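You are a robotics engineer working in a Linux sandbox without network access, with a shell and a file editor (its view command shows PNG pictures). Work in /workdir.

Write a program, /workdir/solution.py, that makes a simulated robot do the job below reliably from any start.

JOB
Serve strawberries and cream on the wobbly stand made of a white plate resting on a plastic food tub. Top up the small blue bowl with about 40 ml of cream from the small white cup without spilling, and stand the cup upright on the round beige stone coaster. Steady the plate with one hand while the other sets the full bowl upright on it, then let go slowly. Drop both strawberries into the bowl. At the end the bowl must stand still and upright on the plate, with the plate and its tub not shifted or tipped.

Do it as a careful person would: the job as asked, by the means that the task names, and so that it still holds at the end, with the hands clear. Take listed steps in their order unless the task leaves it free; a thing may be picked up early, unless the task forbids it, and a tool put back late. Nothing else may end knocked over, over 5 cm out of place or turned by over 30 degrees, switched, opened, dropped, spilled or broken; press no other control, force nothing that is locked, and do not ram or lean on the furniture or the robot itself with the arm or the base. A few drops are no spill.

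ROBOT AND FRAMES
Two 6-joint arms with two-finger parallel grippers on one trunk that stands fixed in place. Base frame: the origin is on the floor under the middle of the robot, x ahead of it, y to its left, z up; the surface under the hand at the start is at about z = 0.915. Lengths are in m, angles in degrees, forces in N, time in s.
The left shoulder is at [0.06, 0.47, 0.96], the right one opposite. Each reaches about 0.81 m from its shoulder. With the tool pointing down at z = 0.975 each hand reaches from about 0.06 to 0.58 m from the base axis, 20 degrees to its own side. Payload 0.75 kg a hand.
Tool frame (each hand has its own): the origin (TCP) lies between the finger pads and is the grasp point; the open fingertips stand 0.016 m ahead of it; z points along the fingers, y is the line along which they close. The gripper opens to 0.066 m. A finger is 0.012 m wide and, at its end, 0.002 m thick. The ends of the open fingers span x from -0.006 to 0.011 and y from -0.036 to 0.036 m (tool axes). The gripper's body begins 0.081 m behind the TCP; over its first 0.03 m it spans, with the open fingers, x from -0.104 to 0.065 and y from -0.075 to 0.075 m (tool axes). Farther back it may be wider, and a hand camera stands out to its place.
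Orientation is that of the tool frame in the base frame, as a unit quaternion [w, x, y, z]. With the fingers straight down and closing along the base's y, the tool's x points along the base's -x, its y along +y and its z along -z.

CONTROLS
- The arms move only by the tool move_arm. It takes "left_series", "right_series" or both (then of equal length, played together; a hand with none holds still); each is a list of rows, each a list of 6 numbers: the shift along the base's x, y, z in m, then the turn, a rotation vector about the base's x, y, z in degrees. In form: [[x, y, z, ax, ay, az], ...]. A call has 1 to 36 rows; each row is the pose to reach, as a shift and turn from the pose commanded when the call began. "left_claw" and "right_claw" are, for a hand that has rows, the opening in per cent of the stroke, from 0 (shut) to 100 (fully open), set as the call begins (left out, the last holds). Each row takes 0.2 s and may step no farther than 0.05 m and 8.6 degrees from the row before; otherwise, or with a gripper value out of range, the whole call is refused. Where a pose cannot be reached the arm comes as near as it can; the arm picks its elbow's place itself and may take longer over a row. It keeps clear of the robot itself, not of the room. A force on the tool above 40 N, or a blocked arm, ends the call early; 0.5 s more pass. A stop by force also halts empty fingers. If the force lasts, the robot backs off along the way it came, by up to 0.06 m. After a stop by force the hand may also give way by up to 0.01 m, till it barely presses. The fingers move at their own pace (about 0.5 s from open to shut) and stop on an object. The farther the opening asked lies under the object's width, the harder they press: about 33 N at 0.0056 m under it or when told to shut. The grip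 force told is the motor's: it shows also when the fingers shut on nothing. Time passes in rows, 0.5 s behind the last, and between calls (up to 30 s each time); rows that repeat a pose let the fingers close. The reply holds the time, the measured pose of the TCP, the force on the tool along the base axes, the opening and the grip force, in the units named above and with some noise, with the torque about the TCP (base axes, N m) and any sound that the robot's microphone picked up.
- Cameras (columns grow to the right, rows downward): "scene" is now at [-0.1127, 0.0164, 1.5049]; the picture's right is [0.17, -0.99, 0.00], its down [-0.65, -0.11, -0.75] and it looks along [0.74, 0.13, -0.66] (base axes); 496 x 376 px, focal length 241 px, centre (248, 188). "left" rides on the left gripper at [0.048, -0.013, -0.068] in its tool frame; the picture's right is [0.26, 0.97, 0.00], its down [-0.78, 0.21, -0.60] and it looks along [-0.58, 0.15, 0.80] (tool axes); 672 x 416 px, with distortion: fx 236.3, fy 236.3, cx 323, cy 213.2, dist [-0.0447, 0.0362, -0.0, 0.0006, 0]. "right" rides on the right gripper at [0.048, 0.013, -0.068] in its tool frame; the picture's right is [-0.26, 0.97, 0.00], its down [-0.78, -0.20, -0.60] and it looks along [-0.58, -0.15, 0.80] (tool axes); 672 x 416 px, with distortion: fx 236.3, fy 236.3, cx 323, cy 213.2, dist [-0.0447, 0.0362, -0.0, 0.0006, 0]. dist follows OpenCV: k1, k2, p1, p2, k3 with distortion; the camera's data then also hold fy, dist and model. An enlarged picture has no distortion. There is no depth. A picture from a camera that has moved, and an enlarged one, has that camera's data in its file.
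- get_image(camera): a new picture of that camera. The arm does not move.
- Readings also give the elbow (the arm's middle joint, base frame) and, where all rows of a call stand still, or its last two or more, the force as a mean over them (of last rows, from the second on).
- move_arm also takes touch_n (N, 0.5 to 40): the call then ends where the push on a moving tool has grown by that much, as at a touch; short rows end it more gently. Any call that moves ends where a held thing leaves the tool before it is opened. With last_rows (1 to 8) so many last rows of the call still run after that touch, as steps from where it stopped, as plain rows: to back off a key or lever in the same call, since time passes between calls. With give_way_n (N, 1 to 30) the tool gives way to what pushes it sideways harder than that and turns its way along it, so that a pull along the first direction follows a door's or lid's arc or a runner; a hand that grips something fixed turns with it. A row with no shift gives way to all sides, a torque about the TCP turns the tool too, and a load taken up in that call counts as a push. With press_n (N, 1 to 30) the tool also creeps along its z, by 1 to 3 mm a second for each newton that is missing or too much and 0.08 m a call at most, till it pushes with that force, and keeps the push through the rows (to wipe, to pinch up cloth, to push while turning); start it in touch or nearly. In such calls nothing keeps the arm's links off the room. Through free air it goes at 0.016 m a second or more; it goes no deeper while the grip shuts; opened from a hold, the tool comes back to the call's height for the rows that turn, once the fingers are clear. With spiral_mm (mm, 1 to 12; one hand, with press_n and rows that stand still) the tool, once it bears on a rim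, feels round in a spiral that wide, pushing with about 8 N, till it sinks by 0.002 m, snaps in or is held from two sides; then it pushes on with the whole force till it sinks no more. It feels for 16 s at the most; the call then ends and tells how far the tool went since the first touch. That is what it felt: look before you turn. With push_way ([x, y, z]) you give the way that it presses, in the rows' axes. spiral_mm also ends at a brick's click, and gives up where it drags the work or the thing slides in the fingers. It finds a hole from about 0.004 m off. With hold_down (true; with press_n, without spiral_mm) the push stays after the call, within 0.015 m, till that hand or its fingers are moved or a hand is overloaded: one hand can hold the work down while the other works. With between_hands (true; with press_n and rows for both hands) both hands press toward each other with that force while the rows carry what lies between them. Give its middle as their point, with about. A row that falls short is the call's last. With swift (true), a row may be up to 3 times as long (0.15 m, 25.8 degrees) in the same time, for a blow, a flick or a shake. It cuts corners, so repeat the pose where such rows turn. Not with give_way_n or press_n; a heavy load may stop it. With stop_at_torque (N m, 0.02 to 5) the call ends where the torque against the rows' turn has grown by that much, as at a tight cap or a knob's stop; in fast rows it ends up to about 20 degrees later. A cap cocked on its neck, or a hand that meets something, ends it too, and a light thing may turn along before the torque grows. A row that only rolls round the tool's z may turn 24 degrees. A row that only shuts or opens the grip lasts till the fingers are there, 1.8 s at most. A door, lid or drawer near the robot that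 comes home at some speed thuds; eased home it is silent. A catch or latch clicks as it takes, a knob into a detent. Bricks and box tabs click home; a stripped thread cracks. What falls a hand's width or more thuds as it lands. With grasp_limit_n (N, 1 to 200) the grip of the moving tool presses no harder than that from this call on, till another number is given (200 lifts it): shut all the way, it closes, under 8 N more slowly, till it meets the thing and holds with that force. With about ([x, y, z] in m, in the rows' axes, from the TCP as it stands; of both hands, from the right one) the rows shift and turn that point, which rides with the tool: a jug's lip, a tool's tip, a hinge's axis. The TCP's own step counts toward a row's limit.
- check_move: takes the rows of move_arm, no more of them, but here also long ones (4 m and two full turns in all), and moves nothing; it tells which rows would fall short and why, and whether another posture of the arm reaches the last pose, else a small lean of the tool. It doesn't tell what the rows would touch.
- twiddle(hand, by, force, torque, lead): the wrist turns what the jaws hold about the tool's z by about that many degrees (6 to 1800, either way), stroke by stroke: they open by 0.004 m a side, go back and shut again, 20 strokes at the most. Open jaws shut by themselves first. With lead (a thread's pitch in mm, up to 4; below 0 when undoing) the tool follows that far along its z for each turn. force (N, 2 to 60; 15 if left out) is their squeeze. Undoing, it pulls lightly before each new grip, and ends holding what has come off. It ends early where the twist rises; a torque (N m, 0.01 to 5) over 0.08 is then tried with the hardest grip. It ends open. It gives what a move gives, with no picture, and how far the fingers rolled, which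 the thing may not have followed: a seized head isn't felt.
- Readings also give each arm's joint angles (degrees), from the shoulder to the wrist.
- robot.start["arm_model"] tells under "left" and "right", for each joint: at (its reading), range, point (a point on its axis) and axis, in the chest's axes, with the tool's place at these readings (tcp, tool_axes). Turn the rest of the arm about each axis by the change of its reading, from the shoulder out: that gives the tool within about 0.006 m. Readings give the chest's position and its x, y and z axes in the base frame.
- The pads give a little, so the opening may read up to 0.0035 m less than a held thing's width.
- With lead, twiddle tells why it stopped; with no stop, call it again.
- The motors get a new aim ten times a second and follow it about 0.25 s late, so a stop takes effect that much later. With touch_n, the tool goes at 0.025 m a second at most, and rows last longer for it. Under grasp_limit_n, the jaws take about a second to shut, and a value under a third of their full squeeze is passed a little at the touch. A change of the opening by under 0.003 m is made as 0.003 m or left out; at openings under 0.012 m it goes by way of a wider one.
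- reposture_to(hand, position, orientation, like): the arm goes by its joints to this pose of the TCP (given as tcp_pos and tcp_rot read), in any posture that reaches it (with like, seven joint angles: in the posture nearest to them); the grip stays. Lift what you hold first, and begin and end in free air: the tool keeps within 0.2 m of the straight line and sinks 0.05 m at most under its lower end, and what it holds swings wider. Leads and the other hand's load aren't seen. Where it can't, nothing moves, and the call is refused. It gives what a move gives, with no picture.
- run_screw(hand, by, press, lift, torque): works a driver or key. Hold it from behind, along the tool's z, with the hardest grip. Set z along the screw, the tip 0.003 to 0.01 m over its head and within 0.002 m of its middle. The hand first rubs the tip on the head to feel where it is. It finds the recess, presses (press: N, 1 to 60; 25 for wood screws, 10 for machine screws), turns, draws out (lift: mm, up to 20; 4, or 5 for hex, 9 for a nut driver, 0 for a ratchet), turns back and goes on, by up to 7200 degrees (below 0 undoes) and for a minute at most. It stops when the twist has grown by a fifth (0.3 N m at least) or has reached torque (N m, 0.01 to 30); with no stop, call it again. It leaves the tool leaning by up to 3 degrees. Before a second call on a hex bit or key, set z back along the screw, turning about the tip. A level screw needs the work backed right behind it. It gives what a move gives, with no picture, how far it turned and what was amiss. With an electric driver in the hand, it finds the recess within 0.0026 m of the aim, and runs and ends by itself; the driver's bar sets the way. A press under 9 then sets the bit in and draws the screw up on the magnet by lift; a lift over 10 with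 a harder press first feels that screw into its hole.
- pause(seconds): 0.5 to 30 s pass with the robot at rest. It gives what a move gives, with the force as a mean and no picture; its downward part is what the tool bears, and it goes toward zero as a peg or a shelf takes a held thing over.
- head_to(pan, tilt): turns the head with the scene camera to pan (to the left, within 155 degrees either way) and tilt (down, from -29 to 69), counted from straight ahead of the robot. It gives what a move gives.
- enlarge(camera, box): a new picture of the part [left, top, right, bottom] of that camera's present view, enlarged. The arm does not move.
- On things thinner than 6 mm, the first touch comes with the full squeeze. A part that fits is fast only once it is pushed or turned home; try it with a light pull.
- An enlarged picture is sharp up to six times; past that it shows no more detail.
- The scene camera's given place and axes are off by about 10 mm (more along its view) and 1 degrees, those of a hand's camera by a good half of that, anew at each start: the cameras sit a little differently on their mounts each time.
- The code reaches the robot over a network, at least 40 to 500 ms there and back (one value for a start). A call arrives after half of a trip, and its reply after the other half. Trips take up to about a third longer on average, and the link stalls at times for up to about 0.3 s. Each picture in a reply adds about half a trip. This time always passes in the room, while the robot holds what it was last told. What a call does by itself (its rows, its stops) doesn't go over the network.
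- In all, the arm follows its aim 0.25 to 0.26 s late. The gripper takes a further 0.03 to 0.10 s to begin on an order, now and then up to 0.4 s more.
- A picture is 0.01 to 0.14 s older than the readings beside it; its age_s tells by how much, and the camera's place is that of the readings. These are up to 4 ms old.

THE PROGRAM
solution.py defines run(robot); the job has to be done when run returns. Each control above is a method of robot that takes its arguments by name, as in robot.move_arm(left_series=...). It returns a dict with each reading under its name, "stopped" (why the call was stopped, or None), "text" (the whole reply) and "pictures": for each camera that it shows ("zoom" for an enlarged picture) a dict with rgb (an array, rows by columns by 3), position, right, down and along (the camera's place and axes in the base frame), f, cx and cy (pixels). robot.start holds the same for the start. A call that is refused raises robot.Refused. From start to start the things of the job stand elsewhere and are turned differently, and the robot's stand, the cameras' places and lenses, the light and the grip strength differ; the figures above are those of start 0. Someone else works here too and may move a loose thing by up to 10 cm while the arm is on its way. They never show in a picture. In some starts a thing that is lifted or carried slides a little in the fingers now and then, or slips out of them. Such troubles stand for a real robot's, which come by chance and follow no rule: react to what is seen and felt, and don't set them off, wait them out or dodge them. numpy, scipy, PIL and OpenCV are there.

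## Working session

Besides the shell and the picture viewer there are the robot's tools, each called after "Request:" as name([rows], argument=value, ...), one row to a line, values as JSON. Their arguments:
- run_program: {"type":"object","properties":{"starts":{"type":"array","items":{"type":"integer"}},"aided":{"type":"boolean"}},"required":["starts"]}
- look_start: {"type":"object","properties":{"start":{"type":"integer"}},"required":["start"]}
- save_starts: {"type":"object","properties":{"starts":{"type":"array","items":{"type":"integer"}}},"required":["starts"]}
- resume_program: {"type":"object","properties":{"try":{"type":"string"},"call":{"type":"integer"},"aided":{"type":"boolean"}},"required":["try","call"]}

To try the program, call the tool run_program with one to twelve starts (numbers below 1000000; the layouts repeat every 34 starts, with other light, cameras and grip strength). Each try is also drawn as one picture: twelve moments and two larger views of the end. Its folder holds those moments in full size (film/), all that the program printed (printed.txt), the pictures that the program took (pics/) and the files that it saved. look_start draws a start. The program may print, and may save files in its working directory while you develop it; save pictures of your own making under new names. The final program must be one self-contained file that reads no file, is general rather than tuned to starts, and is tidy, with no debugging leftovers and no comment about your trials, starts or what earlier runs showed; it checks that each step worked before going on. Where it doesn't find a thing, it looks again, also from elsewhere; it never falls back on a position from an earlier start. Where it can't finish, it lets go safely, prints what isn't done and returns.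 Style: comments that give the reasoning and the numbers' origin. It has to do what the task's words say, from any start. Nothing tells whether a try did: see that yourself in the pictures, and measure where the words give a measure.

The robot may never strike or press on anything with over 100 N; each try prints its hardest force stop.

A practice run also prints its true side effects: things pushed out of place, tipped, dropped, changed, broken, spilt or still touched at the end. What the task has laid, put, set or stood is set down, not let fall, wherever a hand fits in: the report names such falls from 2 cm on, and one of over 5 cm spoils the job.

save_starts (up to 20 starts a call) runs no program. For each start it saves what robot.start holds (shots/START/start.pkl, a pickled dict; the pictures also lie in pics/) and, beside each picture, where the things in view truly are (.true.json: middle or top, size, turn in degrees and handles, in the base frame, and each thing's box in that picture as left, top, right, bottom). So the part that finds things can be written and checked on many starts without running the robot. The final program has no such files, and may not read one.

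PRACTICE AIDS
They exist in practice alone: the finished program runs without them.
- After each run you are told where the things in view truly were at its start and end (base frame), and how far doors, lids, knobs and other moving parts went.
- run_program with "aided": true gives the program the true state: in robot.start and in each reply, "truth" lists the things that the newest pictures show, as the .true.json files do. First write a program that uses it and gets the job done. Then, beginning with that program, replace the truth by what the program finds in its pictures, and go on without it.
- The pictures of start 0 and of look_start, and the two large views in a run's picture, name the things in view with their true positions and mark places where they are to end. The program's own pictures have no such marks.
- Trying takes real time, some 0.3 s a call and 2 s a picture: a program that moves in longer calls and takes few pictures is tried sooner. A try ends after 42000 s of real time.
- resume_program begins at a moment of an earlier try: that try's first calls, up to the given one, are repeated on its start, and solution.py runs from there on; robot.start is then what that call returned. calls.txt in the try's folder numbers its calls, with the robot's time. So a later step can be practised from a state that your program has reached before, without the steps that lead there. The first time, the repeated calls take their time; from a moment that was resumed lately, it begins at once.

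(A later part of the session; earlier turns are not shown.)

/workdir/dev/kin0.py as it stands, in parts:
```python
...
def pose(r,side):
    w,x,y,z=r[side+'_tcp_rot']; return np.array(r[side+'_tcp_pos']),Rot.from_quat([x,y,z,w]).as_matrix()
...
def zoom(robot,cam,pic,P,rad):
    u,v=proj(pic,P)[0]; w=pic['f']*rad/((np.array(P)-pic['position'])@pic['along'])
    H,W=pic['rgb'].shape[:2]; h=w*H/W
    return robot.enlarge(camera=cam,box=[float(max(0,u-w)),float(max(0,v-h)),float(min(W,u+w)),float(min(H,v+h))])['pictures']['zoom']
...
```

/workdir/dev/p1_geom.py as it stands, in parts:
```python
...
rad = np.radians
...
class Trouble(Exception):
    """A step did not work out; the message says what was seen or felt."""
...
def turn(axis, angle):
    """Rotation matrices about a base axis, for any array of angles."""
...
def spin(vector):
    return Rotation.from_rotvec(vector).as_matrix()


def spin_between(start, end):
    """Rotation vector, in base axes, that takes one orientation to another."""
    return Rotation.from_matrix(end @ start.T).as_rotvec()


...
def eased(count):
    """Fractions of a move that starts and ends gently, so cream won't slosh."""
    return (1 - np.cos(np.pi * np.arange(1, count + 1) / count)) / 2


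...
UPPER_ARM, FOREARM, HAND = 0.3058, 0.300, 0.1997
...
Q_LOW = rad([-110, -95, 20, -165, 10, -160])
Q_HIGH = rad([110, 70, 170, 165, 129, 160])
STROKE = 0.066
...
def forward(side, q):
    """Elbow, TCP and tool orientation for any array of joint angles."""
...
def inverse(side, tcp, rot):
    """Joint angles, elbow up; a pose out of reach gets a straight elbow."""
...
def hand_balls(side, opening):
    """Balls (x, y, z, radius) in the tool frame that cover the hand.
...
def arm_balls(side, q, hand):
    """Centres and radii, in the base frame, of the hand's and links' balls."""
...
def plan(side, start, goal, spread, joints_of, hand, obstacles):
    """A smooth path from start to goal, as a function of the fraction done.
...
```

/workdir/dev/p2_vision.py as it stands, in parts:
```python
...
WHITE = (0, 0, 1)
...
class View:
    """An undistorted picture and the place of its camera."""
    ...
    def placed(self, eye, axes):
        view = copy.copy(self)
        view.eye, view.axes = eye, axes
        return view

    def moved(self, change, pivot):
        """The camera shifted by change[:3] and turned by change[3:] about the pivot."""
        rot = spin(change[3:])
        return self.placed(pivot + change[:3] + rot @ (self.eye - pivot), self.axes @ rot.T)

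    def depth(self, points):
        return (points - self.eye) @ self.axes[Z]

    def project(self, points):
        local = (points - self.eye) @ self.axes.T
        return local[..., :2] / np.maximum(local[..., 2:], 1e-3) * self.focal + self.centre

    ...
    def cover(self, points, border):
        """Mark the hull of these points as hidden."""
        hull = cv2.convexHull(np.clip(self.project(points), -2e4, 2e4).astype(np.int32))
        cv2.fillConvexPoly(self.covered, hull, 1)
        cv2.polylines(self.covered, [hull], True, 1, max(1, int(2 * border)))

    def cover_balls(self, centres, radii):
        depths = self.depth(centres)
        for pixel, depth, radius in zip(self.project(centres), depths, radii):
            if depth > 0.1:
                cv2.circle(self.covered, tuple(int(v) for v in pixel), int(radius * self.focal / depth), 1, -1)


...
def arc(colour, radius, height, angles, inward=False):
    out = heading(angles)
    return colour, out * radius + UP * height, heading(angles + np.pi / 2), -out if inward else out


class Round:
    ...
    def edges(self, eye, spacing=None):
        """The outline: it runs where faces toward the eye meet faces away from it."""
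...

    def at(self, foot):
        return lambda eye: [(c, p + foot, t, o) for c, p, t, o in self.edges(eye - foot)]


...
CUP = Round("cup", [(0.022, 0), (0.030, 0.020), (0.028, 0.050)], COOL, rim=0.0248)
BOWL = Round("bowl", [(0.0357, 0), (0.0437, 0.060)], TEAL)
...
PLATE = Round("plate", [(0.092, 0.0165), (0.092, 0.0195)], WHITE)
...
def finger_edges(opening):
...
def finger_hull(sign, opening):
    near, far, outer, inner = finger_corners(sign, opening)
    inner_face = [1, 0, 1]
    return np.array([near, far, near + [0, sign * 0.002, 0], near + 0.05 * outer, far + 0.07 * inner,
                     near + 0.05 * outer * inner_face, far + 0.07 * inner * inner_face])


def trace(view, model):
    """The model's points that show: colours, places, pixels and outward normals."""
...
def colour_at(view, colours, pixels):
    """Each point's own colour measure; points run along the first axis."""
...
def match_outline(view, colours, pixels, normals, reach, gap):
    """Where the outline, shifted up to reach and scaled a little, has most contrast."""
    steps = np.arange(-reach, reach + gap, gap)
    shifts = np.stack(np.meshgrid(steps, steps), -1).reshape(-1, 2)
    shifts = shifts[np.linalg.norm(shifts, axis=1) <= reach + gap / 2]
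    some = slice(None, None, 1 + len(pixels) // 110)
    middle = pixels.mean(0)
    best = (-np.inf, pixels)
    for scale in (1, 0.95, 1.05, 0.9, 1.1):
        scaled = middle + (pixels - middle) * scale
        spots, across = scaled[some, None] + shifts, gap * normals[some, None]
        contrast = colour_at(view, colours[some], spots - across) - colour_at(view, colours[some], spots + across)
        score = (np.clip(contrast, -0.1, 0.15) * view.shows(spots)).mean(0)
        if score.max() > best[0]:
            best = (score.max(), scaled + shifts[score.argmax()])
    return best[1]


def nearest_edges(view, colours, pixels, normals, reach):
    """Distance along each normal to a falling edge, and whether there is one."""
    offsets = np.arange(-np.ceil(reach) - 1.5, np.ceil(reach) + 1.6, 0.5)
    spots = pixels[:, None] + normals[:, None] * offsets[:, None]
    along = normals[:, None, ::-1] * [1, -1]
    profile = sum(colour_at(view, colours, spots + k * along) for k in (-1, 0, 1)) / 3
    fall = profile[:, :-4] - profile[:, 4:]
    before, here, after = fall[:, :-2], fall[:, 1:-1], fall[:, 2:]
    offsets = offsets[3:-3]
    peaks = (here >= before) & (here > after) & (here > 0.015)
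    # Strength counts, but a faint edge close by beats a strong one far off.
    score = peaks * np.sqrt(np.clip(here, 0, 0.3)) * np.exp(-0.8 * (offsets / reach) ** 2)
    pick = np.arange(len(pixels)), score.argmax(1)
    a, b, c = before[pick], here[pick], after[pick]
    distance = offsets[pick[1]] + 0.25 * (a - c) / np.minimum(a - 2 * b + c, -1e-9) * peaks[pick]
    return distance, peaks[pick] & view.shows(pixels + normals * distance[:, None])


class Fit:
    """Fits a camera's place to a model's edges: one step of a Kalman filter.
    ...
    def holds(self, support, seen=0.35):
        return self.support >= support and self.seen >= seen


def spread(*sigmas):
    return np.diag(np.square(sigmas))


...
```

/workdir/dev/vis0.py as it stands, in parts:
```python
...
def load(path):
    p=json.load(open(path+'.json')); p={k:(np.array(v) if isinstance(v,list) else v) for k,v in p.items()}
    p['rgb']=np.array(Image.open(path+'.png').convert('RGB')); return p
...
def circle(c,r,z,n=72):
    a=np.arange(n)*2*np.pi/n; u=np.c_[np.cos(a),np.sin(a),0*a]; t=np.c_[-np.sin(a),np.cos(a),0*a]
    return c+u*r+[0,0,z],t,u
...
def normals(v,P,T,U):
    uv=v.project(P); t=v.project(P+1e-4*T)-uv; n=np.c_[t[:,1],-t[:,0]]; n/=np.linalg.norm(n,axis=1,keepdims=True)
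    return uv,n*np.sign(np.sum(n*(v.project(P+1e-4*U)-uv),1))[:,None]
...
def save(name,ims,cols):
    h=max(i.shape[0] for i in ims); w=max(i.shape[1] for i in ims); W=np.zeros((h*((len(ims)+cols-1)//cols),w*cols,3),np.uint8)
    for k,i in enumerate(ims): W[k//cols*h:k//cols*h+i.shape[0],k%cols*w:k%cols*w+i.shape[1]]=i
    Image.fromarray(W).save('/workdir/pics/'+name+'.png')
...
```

```bash
cd /workdir/dev && sed -i 's/Q_HIGH = rad(\[110, 70, 170, 165, 129, 160\])/Q_HIGH = rad([110, 70, 170, 165, 127, 160])/' p1_geom.py && cat > dbg.py <<'EOF'
import vis0
def overlay(fit,scale=1):
    v=fit.view_of(fit.mean); im=np.ascontiguousarray(v.rgb.copy()); im[v.covered>0]=im[v.covered>0]//2+np.uint8([0,0,60])
    c,p,px0,n=trace(fit.view_of(fit.prior),fit.model)
    for u in px0[::2]:
        if np.all(np.abs(u)<5000): cv2.circle(im,tuple(int(round(x)) for x in u),1,(255,255,0),-1)
    c,p,px,n=trace(v,fit.model)
    if len(p):
        per=1e-3*v.focal/np.median(v.depth(p)); fine=max(1.5,.6*per); d,f=nearest_edges(v,c,px,n,fine); good=f&(np.abs(d)<.7*fine)
        for u,g in zip(px,good):
            if np.all(np.abs(u)<5000): cv2.circle(im,tuple(int(round(x)) for x in u),1,(0,255,0) if g else (255,0,255),-1)
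    cv2.putText(im,f'{fit.support:.2f} {fit.seen:.2f}',(5,im.shape[0]-8),0,.6,(255,255,0),2)
    return im
EOF
cat > v2.py <<'EOF'
import os,pickle,json,glob,time
exec(open('p1_geom.py').read()+open('p2_vision.py').read()+open('dbg.py').read())
np.set_printoptions(precision=1,suppress=True,linewidth=200)
ims=[]
cup=np.array([.597,-.238,.915]); bowl=np.array([.44,-.226,.915]); plate=np.array([.41,.01,.978])
for n,T,p in(('007_zoom',CUP,cup),('012_zoom',CUP,cup),('021_zoom',BOWL,bowl),('003_right',BOWL,bowl),('003_right',PLATE,plate),('028_left',PLATE,plate)):
    v=View(vis0.load('../runs/006_start0/pics/'+n)); t=time.time()
    d=v.depth(p); f=Fit(lambda x:v.moved(x,v.eye+v.axes[2]*.08),T.at(p),np.zeros(6),spread(.01,.01,.01,.05,.05,.05),(.02+.06*d)*v.focal/d)
    print(n,f.mean[:3]*1000,np.degrees(f.mean[3:]),round(f.support,2),round(f.seen,2),np.sqrt(np.diag(f.cov))[:3]*1000,np.degrees(np.sqrt(np.diag(f.cov))[3:]),round(time.time()-t,2)); ims.append(overlay(f))
vis0.save('a',ims,3)
EOF
python3 v2.py
```

```text
007_zoom [-2.8  2.4 -2.4] [0.6 1.3 0.1] 0.86 1.0 [3.6 5.  0.5] [0.2 0.1 2.3] 0.16
012_zoom [-3.6 -0.5 -4.8] [ 0.7  1.5 -0.1] 0.91 1.0 [1.  2.4 0.1] [0.1 0.1 2.8] 0.12
021_zoom [-4.6 -2.3 -6.9] [-0.3  1.3 -0.5] 0.74 1.0 [1.  5.1 0.8] [0.2 0.3 2.4] 0.1
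003_right [-7.9  4.   0.6] [ 0.2  0.6 -0.5] 0.93 1.0 [3.8 3.1 0.9] [0.3 0.4 2.5] 0.08
003_right [-6.3 -0.7 -5.4] [ 1.9 -0.4  1.4] 0.65 1.0 [6.2 1.4 0.6] [0.2 0.2 2.2] 0.13
028_left [1.7 7.8 9.8] [ 0.7  3.4 -0.2] 0.76 0.82 [5.5 2.  0.9] [0.2 0.2 2.3] 0.12
```

View /workdir/pics/a.png

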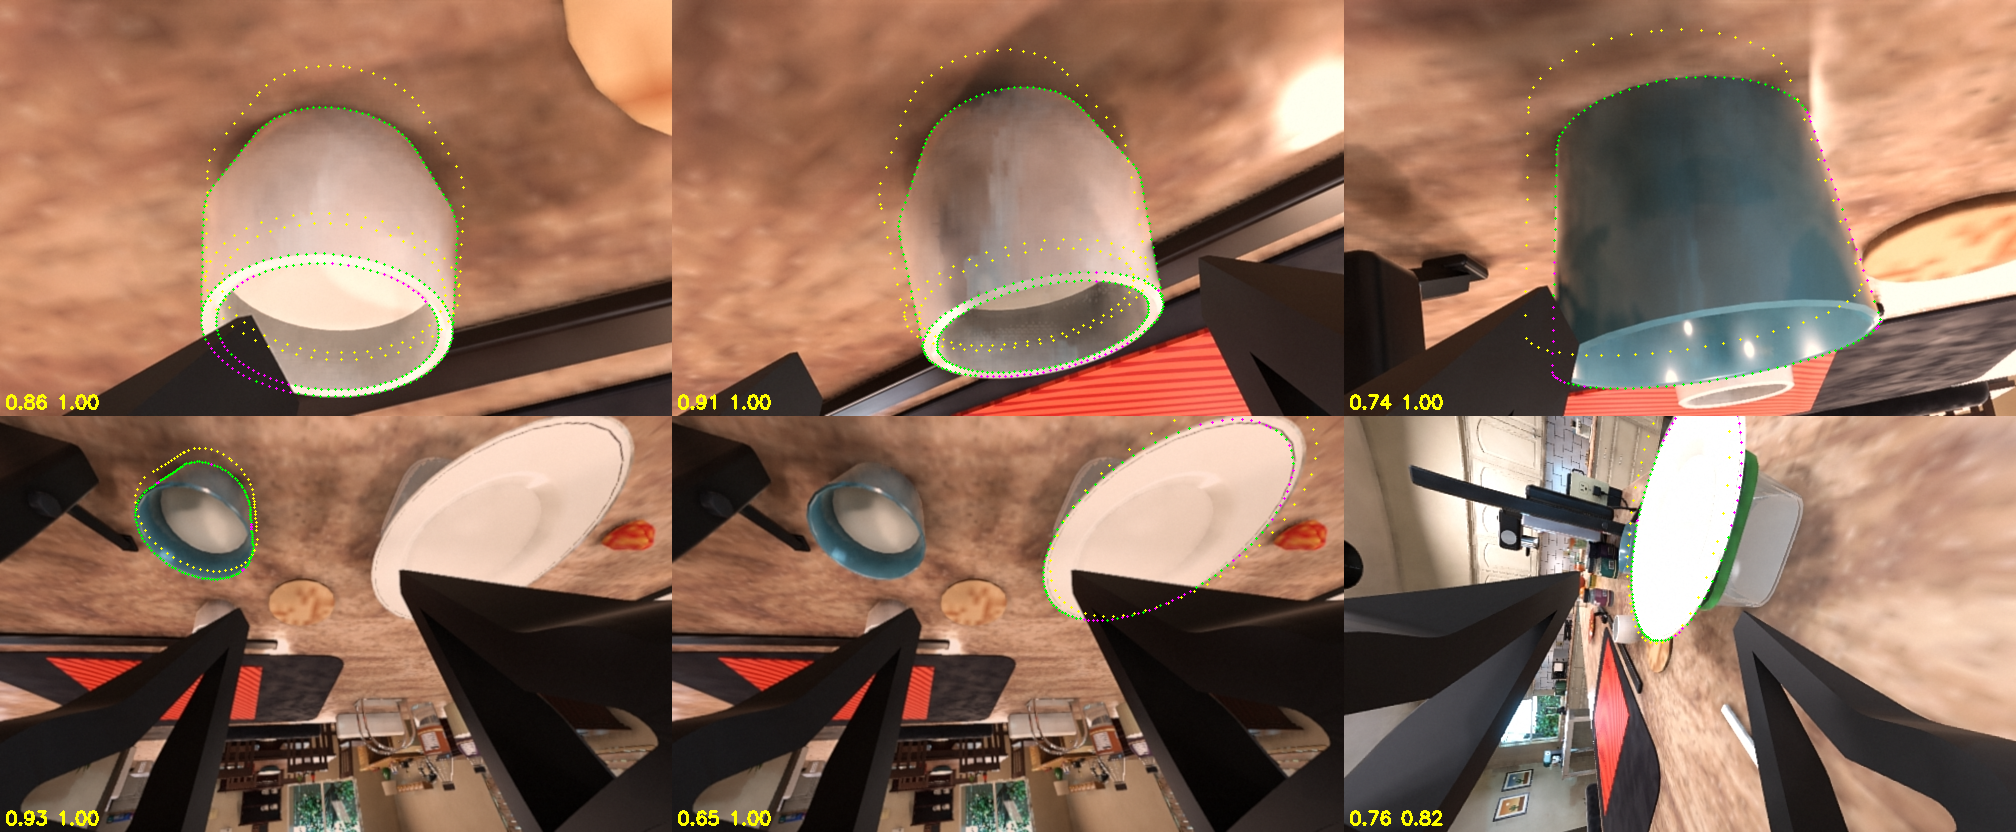

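```bash
cd /workdir/dev && python3 - <<'EOF'
s=open('p2_vision.py').read()
s=s.replace('''def nearest_edges(view, colours, pixels, normals, reach):
    """Distance along each normal to a falling edge, and whether there is one."""
    offsets = np.arange(-np.ceil(reach) - 1.5, np.ceil(reach) + 1.6, 0.5)
    spots = pixels[:, None] + normals[:, None] * offsets[:, None]
    along = normals[:, None, ::-1] * [1, -1]
    profile = sum(colour_at(view, colours, spots + k * along) for k in (-1, 0, 1)) / 3
    fall = profile[:, :-4] - profile[:, 4:]
    before, here, after = fall[:, :-2], fall[:, 1:-1], fall[:, 2:]
    offsets = offsets[3:-3]
''','''def nearest_edges(view, colours, pixels, normals, reach, per_mm):
    """Distance along each normal to a falling edge, and whether there is one."""
    line = int(3 + 1.2 * per_mm)  # half the width, in samples, of the painted line on the plate's rim
    offsets = np.arange(-int(2 * reach) - 3 - 2 * line, int(2 * reach) + 4 + 2 * line) / 2
    spots = pixels[:, None] + normals[:, None] * offsets[:, None]
    along = normals[:, None, ::-1] * [1, -1]
    profile = sum(colour_at(view, colours, spots + k * along) for k in (-1, 0, 1)) / 3
    on_plate = np.all(colours == WHITE, 1)
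    profile[on_plate] = ndimage.grey_closing(profile, (1, 2 * line + 1))[on_plate]
    profile = profile[:, 2 * line:-2 * line]
    fall = profile[:, :-4] - profile[:, 4:]
    before, here, after = fall[:, :-2], fall[:, 1:-1], fall[:, 2:]
    offsets = offsets[2 * line + 3:-2 * line - 3]
''')
s=s.replace("nearest_edges(view, colours, pixels, normals, reach)\n            if","nearest_edges(view, colours, pixels, normals, reach, per_mm)\n            if")
s=s.replace("for scale in (1, 0.95, 1.05, 0.9, 1.1):","for scale in 1.04 ** np.array([0, -1, 1, -2, 2, -3, 3, -4, 4]):")
s=s.replace('''    def at(self, foot):
        return lambda eye: [(c, p + foot, t, o) for c, p, t, o in self.edges(eye - foot)]
''','''    def at(self, foot, rot=np.eye(3)):
        return lambda eye: [(colour, foot + points @ rot.T, tangents @ rot.T, outward @ rot.T)
                            for colour, points, tangents, outward in self.edges((eye - foot) @ rot)]

    def surface(self, foot, rot=np.eye(3)):
        rings = [arc(None, r, z, np.arange(24) * np.pi / 12)[1] for r, z in self.profile]
        return foot + np.concatenate(rings) @ rot.T
''')
s=s.replace('''        hull = cv2.convexHull(np.clip(self.project(points), -2e4, 2e4).astype(np.int32))
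        cv2.fillConvexPoly(self.covered, hull, 1)
        cv2.polylines(self.covered, [hull], True, 1, max(1, int(2 * border)))
''','''        points = points[self.depth(points) > 0.005]
        if len(points) > 2:
            hull = cv2.convexHull(np.clip(self.project(points), -2e4, 2e4).astype(np.int32))
            width = 2 * border * self.focal / np.median(self.depth(points))
            cv2.fillConvexPoly(self.covered, hull, 1)
            cv2.polylines(self.covered, [hull], True, 1, int(np.clip(width, 1, 100)))
''').replace('"""Mark the hull of these points as hidden."""','"""Mark the hull of these points, and a border round it, as hidden."""')
open('p2_vision.py','w').write(s)
s=open('dbg.py').read().replace("nearest_edges(v,c,px,n,fine)","nearest_edges(v,c,px,n,fine,per)")
open('dbg.py','w').write(s)
EOF
cat > p3_robot.py <<'EOF'


# ------------------------------------------------------------ arms and head

ROW = 0.2  # seconds
# Top speeds of the TCP in m/s; turns count by the way that they move the wrist.
FREE, CARRY, CLOSE, CREEP = 0.16, 0.07, 0.05, 0.015
# A joint starts to move only once its command leads it by this much, going
# down or up its range. Measured in free air; each arm refines it as it goes.
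PLAY = rad([[-0.25, -1.7, -0.9, -0.35, -0.3, -0.4], [0.25, 0.1, 0.05, 0.35, 0.3, 0.4]])


def close_up(robot, camera, whole, model, leeway):
    """An enlarged picture that holds the model's outline with leeway around it."""
    low, high = np.zeros(2), whole.size.astype(float)
    if model:
        _, points, pixels, _ = trace(whole, model)
        if len(points):
            border = leeway * whole.focal / np.median(whole.depth(points))
            low, high = np.clip([pixels.min(0) - border, pixels.max(0) + border], 0, whole.size)
    half = whole.size * np.clip(np.max((high - low) / whole.size), 1 / 6, 1) / 2  # sharp up to six times
    middle = np.clip((low + high) / 2, half, whole.size - half)
    box = np.clip([middle - half, middle + half], 0, whole.size)
    return View(robot.enlarge(camera=camera, box=box.ravel().tolist())["pictures"]["zoom"])


class Load:
    """A thing in the fingers: its foot and axes in the tool frame, and the width that holds it."""

    def __init__(self, thing, foot, rot, width):
        self.thing, self.foot, self.rot, self.width = thing, foot, rot, width


class Arm:
    """Moves an arm smoothly and tracks where its hand is on the map.

    `error` is the shift and turn from the read pose to the pose on the map,
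    `doubt` its covariance: moves widen it, looks at a mapped thing narrow it.
    """

    def __init__(self, robot, side):
        self.robot, self.side = robot, side
        self.error = np.zeros(6)
        self.doubt = spread(0.015, 0.015, 0.01, rad(3), rad(3), rad(3))
        self.lead = PLAY.copy()
        self.load = None
        self.note(robot.start)
        view = View(robot.start["pictures"][side])
        # The camera in the tool frame: as stated, and as found by calibrate().
        self.stated = self.camera = view.placed((view.eye - self.read_tcp) @ self.read_rot, view.axes @ self.read_rot)
        self.sync()

    def note(self, reply):
        w, x, y, z = reply[f"{self.side}_tcp_rot"]
        self.read_tcp = np.array(reply[f"{self.side}_tcp_pos"], float)
        self.read_rot = Rotation.from_quat([x, y, z, w]).as_matrix()
        self.opening = reply[f"{self.side}_gripper_width"]

    def sync(self):
        """Command the pose that is read, since rows count from a command that no reply tells."""
        self.sent = self.read_tcp, self.read_rot
        x, y, z, w = Rotation.from_matrix(self.read_rot).as_quat()
        self.note(self.robot.reposture_to(hand=self.side, position=self.read_tcp.tolist(), orientation=[w, x, y, z]))

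    @property
    def tcp(self):
        return self.read_tcp + self.error[:3]

    @property
    def rot(self):
        return spin(self.error[3:]) @ self.read_rot

    @property
    def joints(self):
        return inverse(self.side, self.tcp, self.rot)

    def hand(self):
        balls = hand_balls(self.side, self.opening)
        if self.load:
            middle = self.load.foot + self.load.rot[:, Z] * self.load.thing.height / 2
            balls = np.vstack([balls, [*middle, self.load.thing.size]])
        return balls

    def balls(self):
        return arm_balls(self.side, self.joints, self.hand())

    def load_pose(self):
        return self.tcp + self.rot @ self.load.foot, self.rot @ self.load.rot

    # Moving

    def call(self, rows, **options):
        reply = self.robot.move_arm(**{f"{self.side}_series": rows}, **options)
        self.note(reply)
        if reply["stopped"]:
            self.sync()
            raise Trouble(f"the {self.side} arm stopped: {reply['stopped']}")

    def send(self, joints, learn):
        """One call through these joint angles, each command leading by the joint's play."""
        _, tcp, rot = forward(self.side, joints)
        wanted = inverse(self.side, tcp - self.error[:3], spin(-self.error[3:]) @ rot)
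        before = inverse(self.side, self.read_tcp, self.read_rot)
        lead = inverse(self.side, *self.sent) - before
        commands = []
        for target, step in zip(wanted, np.diff([before, *wanted], axis=0)):
            # The lead changes sides within the first 0.15 degrees of a reversal.
            lead = np.clip(lead + step * (self.lead[1] - self.lead[0]) / rad(0.15), *self.lead)
            commands.append(target + lead)
        rows, last = [], np.zeros(6)
        for tcp, rot in zip(*forward(self.side, commands)[1:]):
            row = np.concatenate([tcp - self.sent[0], np.degrees(spin_between(self.sent[1], rot))])
            parts = int(np.max(np.linalg.norm((row - last).reshape(2, 3), axis=1) / [0.045, 8])) + 1
            rows += np.linspace(last, row, parts + 1)[1:].tolist()
            last = row
        start_tcp, start_rot = self.read_tcp, self.read_rot
        self.sent = tcp, rot
        self.call(rows + rows[-1:])
        # The hand's error changes with posture: by about 3 degrees and 6 mm over a long move.
        way = np.linalg.norm(self.read_tcp - start_tcp) / 0.3 + np.linalg.norm(spin_between(start_rot, rot)) / 2
        self.doubt += spread(*[0.006] * 3, *[rad(2.5)] * 3) * way
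        if learn:
            seen = commands[-1] - inverse(self.side, self.read_tcp, self.read_rot)
            at_limit = np.isclose(self.lead, lead)
            surprise = np.clip(seen - lead, -rad(0.8), rad(0.8)) * at_limit.any(0)
            self.lead += surprise * np.where(at_limit, 0.75, 0.35)
            self.lead[1] = np.maximum(self.lead[1], self.lead[0] + rad(0.15))

    def follow(self, path, speed, learn=True):
        """Go along a path of joint angles, in calls that each start and end gently."""
        fractions = np.linspace(0, 1, 41)
        _, tcp, rot = forward(self.side, path(fractions))
        turned = np.linalg.norm(spin_between(rot[:-1], rot[1:]), axis=1)
        way = np.maximum(np.linalg.norm(np.diff(tcp, axis=0), axis=1), 1.5 * HAND * turned)
        way = np.concatenate([[0], np.cumsum(way + 1e-9)])
        rows = np.pi / 2 * way[-1] / speed / ROW
        calls = int(rows / 30) + 1
        for k in range(calls):
            done = (k + eased(int(rows / calls) + 2)) / calls
            self.send(path(np.interp(done * way[-1], way, fractions)), learn)

    def line(self, tcp, rot, speed, learn=True):
        start_tcp, start_rot = self.tcp, self.rot
        turning = spin_between(start_rot, rot)
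        self.follow(lambda t: inverse(self.side, start_tcp + (tcp - start_tcp) * t[:, None],
                                      spin(turning * t[:, None]) @ start_rot), speed, learn)

    def reach(self, tcp, rot, speed, tolerance=0.002):
        """Go straight to a pose, and repeat for what friction has left undone."""
        for _ in range(4):
            self.line(tcp, rot, speed)
            if np.linalg.norm(self.tcp - tcp) < tolerance:
                return
        if np.linalg.norm(self.tcp - tcp) > tolerance + 0.006:
            raise Trouble(f"the {self.side} hand does not get to its place")

    def travel(self, joints, obstacles):
        """Go round the obstacles to a posture; the hand may turn any way meanwhile."""
        path = plan(self.side, self.joints, joints, rad([20, 20, 20, 15, 20, 10]), lambda q: q, self.hand(), obstacles)
        self.follow(path, CARRY * 1.5 if self.load else FREE)

    def carry(self, tcp, rot, obstacles):
        """Go round the obstacles to a pose, turning only about the vertical."""
        swing = spin_between(self.rot, rot)[Z]
        trouble = None
        for angle in (swing, swing - np.copysign(2 * np.pi, swing)):
            def joints_of(state):
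                return inverse(self.side, state[..., :3], turn(Z, state[..., 3]) @ rot)
            try:
                path = plan(self.side, np.append(self.tcp, -angle), np.append(tcp, 0), [0.05, 0.05, 0.04, 0.4],
                            joints_of, self.hand(), obstacles)
            except Trouble as failure:
                trouble = failure
                continue
            self.line(*forward(self.side, path(np.zeros(1))[0])[1:], CLOSE)
            return self.follow(path, CARRY)
        raise trouble

    def grip(self, width, limit=200, seconds=1.0):
        self.call([[0.0] * 6] * round(seconds / ROW), grasp_limit_n=limit,
                  **{f"{self.side}_claw": float(np.clip(100 * width / STROKE, 0, 100))})

    # Seeing

    def mounted(self, view, camera, tcp, rot):
        """The view, with its camera put at the given place on a tool with the given pose."""
        return view.placed(tcp + rot @ camera.eye, camera.axes @ rot.T)

    def look(self, model=None, leeway=0.0):
        """A picture placed on the map, with the fingers marked as hiding what is behind them."""
        view = close_up(self.robot, self.side, self.mounted(self.camera, self.camera, self.tcp, self.rot),
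                        model, leeway)
        # A picture tells the read pose with more digits than a reply does.
        self.read_rot = view.axes.T @ self.stated.axes
        self.read_tcp = view.eye - self.read_rot @ self.stated.eye
        view = self.mounted(view, self.camera, self.tcp, self.rot)
        for sign in (-1, 1):
            view.cover(self.tcp + finger_hull(sign, self.opening) @ self.rot.T, 0.001)
        return view

    def calibrate(self):
        """Find the camera's true place on the hand from the open fingertips."""
        model = finger_edges(self.opening)
        view = close_up(self.robot, self.side, self.stated, model, 0.02).placed(self.stated.eye, self.stated.axes)
        fit = Fit(lambda x: view.moved(x, view.eye), model, np.zeros(6), spread(*[0.006] * 3, *[rad(0.6)] * 3),
                  0.018 * view.focal / view.depth(np.zeros(3)))
        if not fit.holds(0.7, 0.9):
            raise Trouble(f"the {self.side} camera does not show the fingertips clearly")
        self.camera = self.stated.moved(fit.mean, self.stated.eye)


class Head:
    """The scene camera; `error` is its shift and turn on the mount, in its own axes."""

    def __init__(self, robot, arms):
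        self.robot, self.arms = robot, arms
        self.error = np.zeros(6)
        self.angles = self.whole = None

    def turn_to(self, angles):
        if angles != self.angles:
            self.robot.head_to(pan=angles[0], tilt=angles[1])
            self.angles = angles
            self.whole = View(self.robot.get_image(camera="scene")["pictures"]["scene"])

    def corrected(self, view):
        return view.moved((self.error.reshape(2, 3) @ view.axes).ravel(), view.eye)

    def look(self, model=None, leeway=0.0):
        view = self.corrected(close_up(self.robot, "scene", self.corrected(self.whole), model, leeway))
        for arm in self.arms:
            view.cover_balls(*arm.balls())
        return view
EOF
python3 v2.py
cat > v3.py <<'EOF'
import os,pickle,json,glob,time
exec(open('p1_geom.py').read()+open('p2_vision.py').read()+open('dbg.py').read())
np.set_printoptions(precision=1,suppress=True,linewidth=200)
ims=[]
for d in sorted(glob.glob('../runs/007_start*')):
    logs=pickle.load(open(d+'/log.pkl','rb')); fs=sorted(glob.glob(d+'/pics/*zoom.png'))[2:8]
    ts=[float(l.split()[1]) for l in open(d+'/calls.txt') if 'enlarge' in l][2:8]
    for k,side in enumerate(('left','right')):
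        for j in (0,1):
            f,t=fs[3*k+j],ts[3*k+j]; r=[l['r'] for l in logs[k] if l['r']['time']<=t][-1]
            w,x,y,z=r[side+'_tcp_rot']; R=Rotation.from_quat([x,y,z,w]).as_matrix(); v=View(vis0.load(f[:-4])); view=v.placed((v.eye-r[side+'_tcp_pos'])@R,v.axes@R)
            t0=time.time()
            fit=Fit(lambda x:view.moved(x,view.eye),finger_edges(r[side+'_gripper_width']),np.zeros(6),spread(*[.006]*3,*[rad(.6)]*3),.018*view.focal/view.depth(np.zeros(3)))
            print(d[-7:],side,r[side+'_gripper_width'],fit.mean[:3]*1000,np.degrees(fit.mean[3:]),round(fit.support,2),round(fit.seen,2),round(time.time()-t0,2))
            if j==0: ims.append(overlay(fit)[60:])
vis0.save('a',[cv2.resize(i,None,fx=.7,fy=.7,interpolation=cv2.INTER_AREA) for i in ims],4)
EOF
python3 v3.py
```

```text
007_zoom [-2.8  2.4 -2.4] [0.6 1.3 0.1] 0.86 1.0 [3.6 5.  0.5] [0.2 0.1 2.3] 0.22
012_zoom [-3.5 -0.5 -4.8] [ 0.7  1.5 -0.2] 0.91 1.0 [1.  2.4 0.1] [0.1 0.1 2.8] 0.18
021_zoom [-4.6 -2.3 -6.9] [-0.3  1.3 -0.5] 0.73 1.0 [1.  5.1 0.8] [0.2 0.3 2.4] 0.15
003_right [-7.8  3.9  0.6] [ 0.2  0.6 -0.5] 0.93 1.0 [3.8 3.1 0.9] [0.3 0.4 2.5] 0.14
003_right [-6.5 -0.9 -4.6] [ 1.8 -0.3  1.4] 0.65 1.0 [6.2 1.4 0.6] [0.2 0.2 2.2] 0.2
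028_left [3.  3.  5.7] [-0.   3.8  0.4] 0.99 0.79 [5.3 1.9 0.6] [0.2 0.1 2.4] 0.2
_start0 left 0.066 [ 3.4  1.2 -0.6] [ 0.   0.1 -0.1] 1.0 1.0 0.06
_start0 left 0.033 [ 3.2  1.3 -1.1] [ 0.   0.1 -0.1] 1.0 1.0 0.07
_start0 right 0.066 [ 3.3  1.8 -0.8] [ 0.1  0.  -0.3] 1.0 1.0 0.06
_start0 right 0.033 [ 3.2  2.1 -0.8] [ 0.1  0.1 -0.2] 1.0 1.0 0.06
start10 left 0.0659 [-2.7  2.8 10.3] [-0.  0.  0.] 1.0 0.98 0.08
start10 left 0.0329 [-2.7  2.9 10.2] [ 0.1  0.1 -0. ] 1.0 1.0 0.07
start10 right 0.0659 [ 2.2  6.7 -8.9] [-0.3 -0.   0.3] 1.0 1.0 0.06
start10 right 0.0329 [ 2.5  6.5 -8.9] [-0.2 -0.   0.2] 1.0 1.0 0.06
start12 left 0.066 [-5.4 -5.   9.6] [-0.2 -0.   0.5] 1.0 0.93 0.07
start12 left 0.0328 [-5.7 -4.8  9.9] [-0.2  0.   0.5] 1.0 1.0 0.06
start12 right 0.066 [-1.2 -3.9 13.4] [ 0.3  0.1 -0.4] 1.0 0.93 0.05
start12 right 0.0328 [-1.6 -3.9 13.6] [ 0.2  0.1 -0.3] 1.0 1.0 0.06
start30 left 0.066 [ 1.  -3.8 -3.6] [-0.  -0.   0.2] 1.0 1.0 0.06
start30 left 0.033 [ 1.3 -4.1 -3.3] [0.  0.  0.1] 1.0 1.0 0.07
start30 right 0.066 [-5.3 -3.4  6. ] [ 0.  -0.1  0.1] 1.0 0.98 0.06
start30 right 0.033 [-5.4 -3.5  5.9] [-0.  -0.   0.1] 1.0 1.0 0.06
_start5 left 0.066 [ 0.  -1.2  5.5] [0.1 0.1 0. ] 1.0 1.0 0.06
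_start5 left 0.0329 [-0.2 -0.9  5.8] [ 0.1  0.1 -0. ] 1.0 1.0 0.06
_start5 right 0.066 [0.6 0.6 0.9] [-0.  -0.   0.1] 1.0 1.0 0.07
_start5 right 0.0329 [0.9 0.6 1. ] [-0.   0.   0.1] 1.0 1.0 0.07
_start6 left 0.066 [  3.8  -4.4 -13.7] [-0.  -0.1  0. ] 1.0 1.0 0.07
_start6 left 0.033 [  3.8  -4.5 -13.8] [-0. -0.  0.] 1.0 1.0 0.07
_start6 right 0.066 [-0.3 -1.6 -2.3] [-0.1 -0.1  0.2] 1.0 1.0 0.07
_start6 right 0.033 [-0.3 -1.5 -2.6] [-0.1 -0.1  0.2] 1.0 1.0 0.06
```

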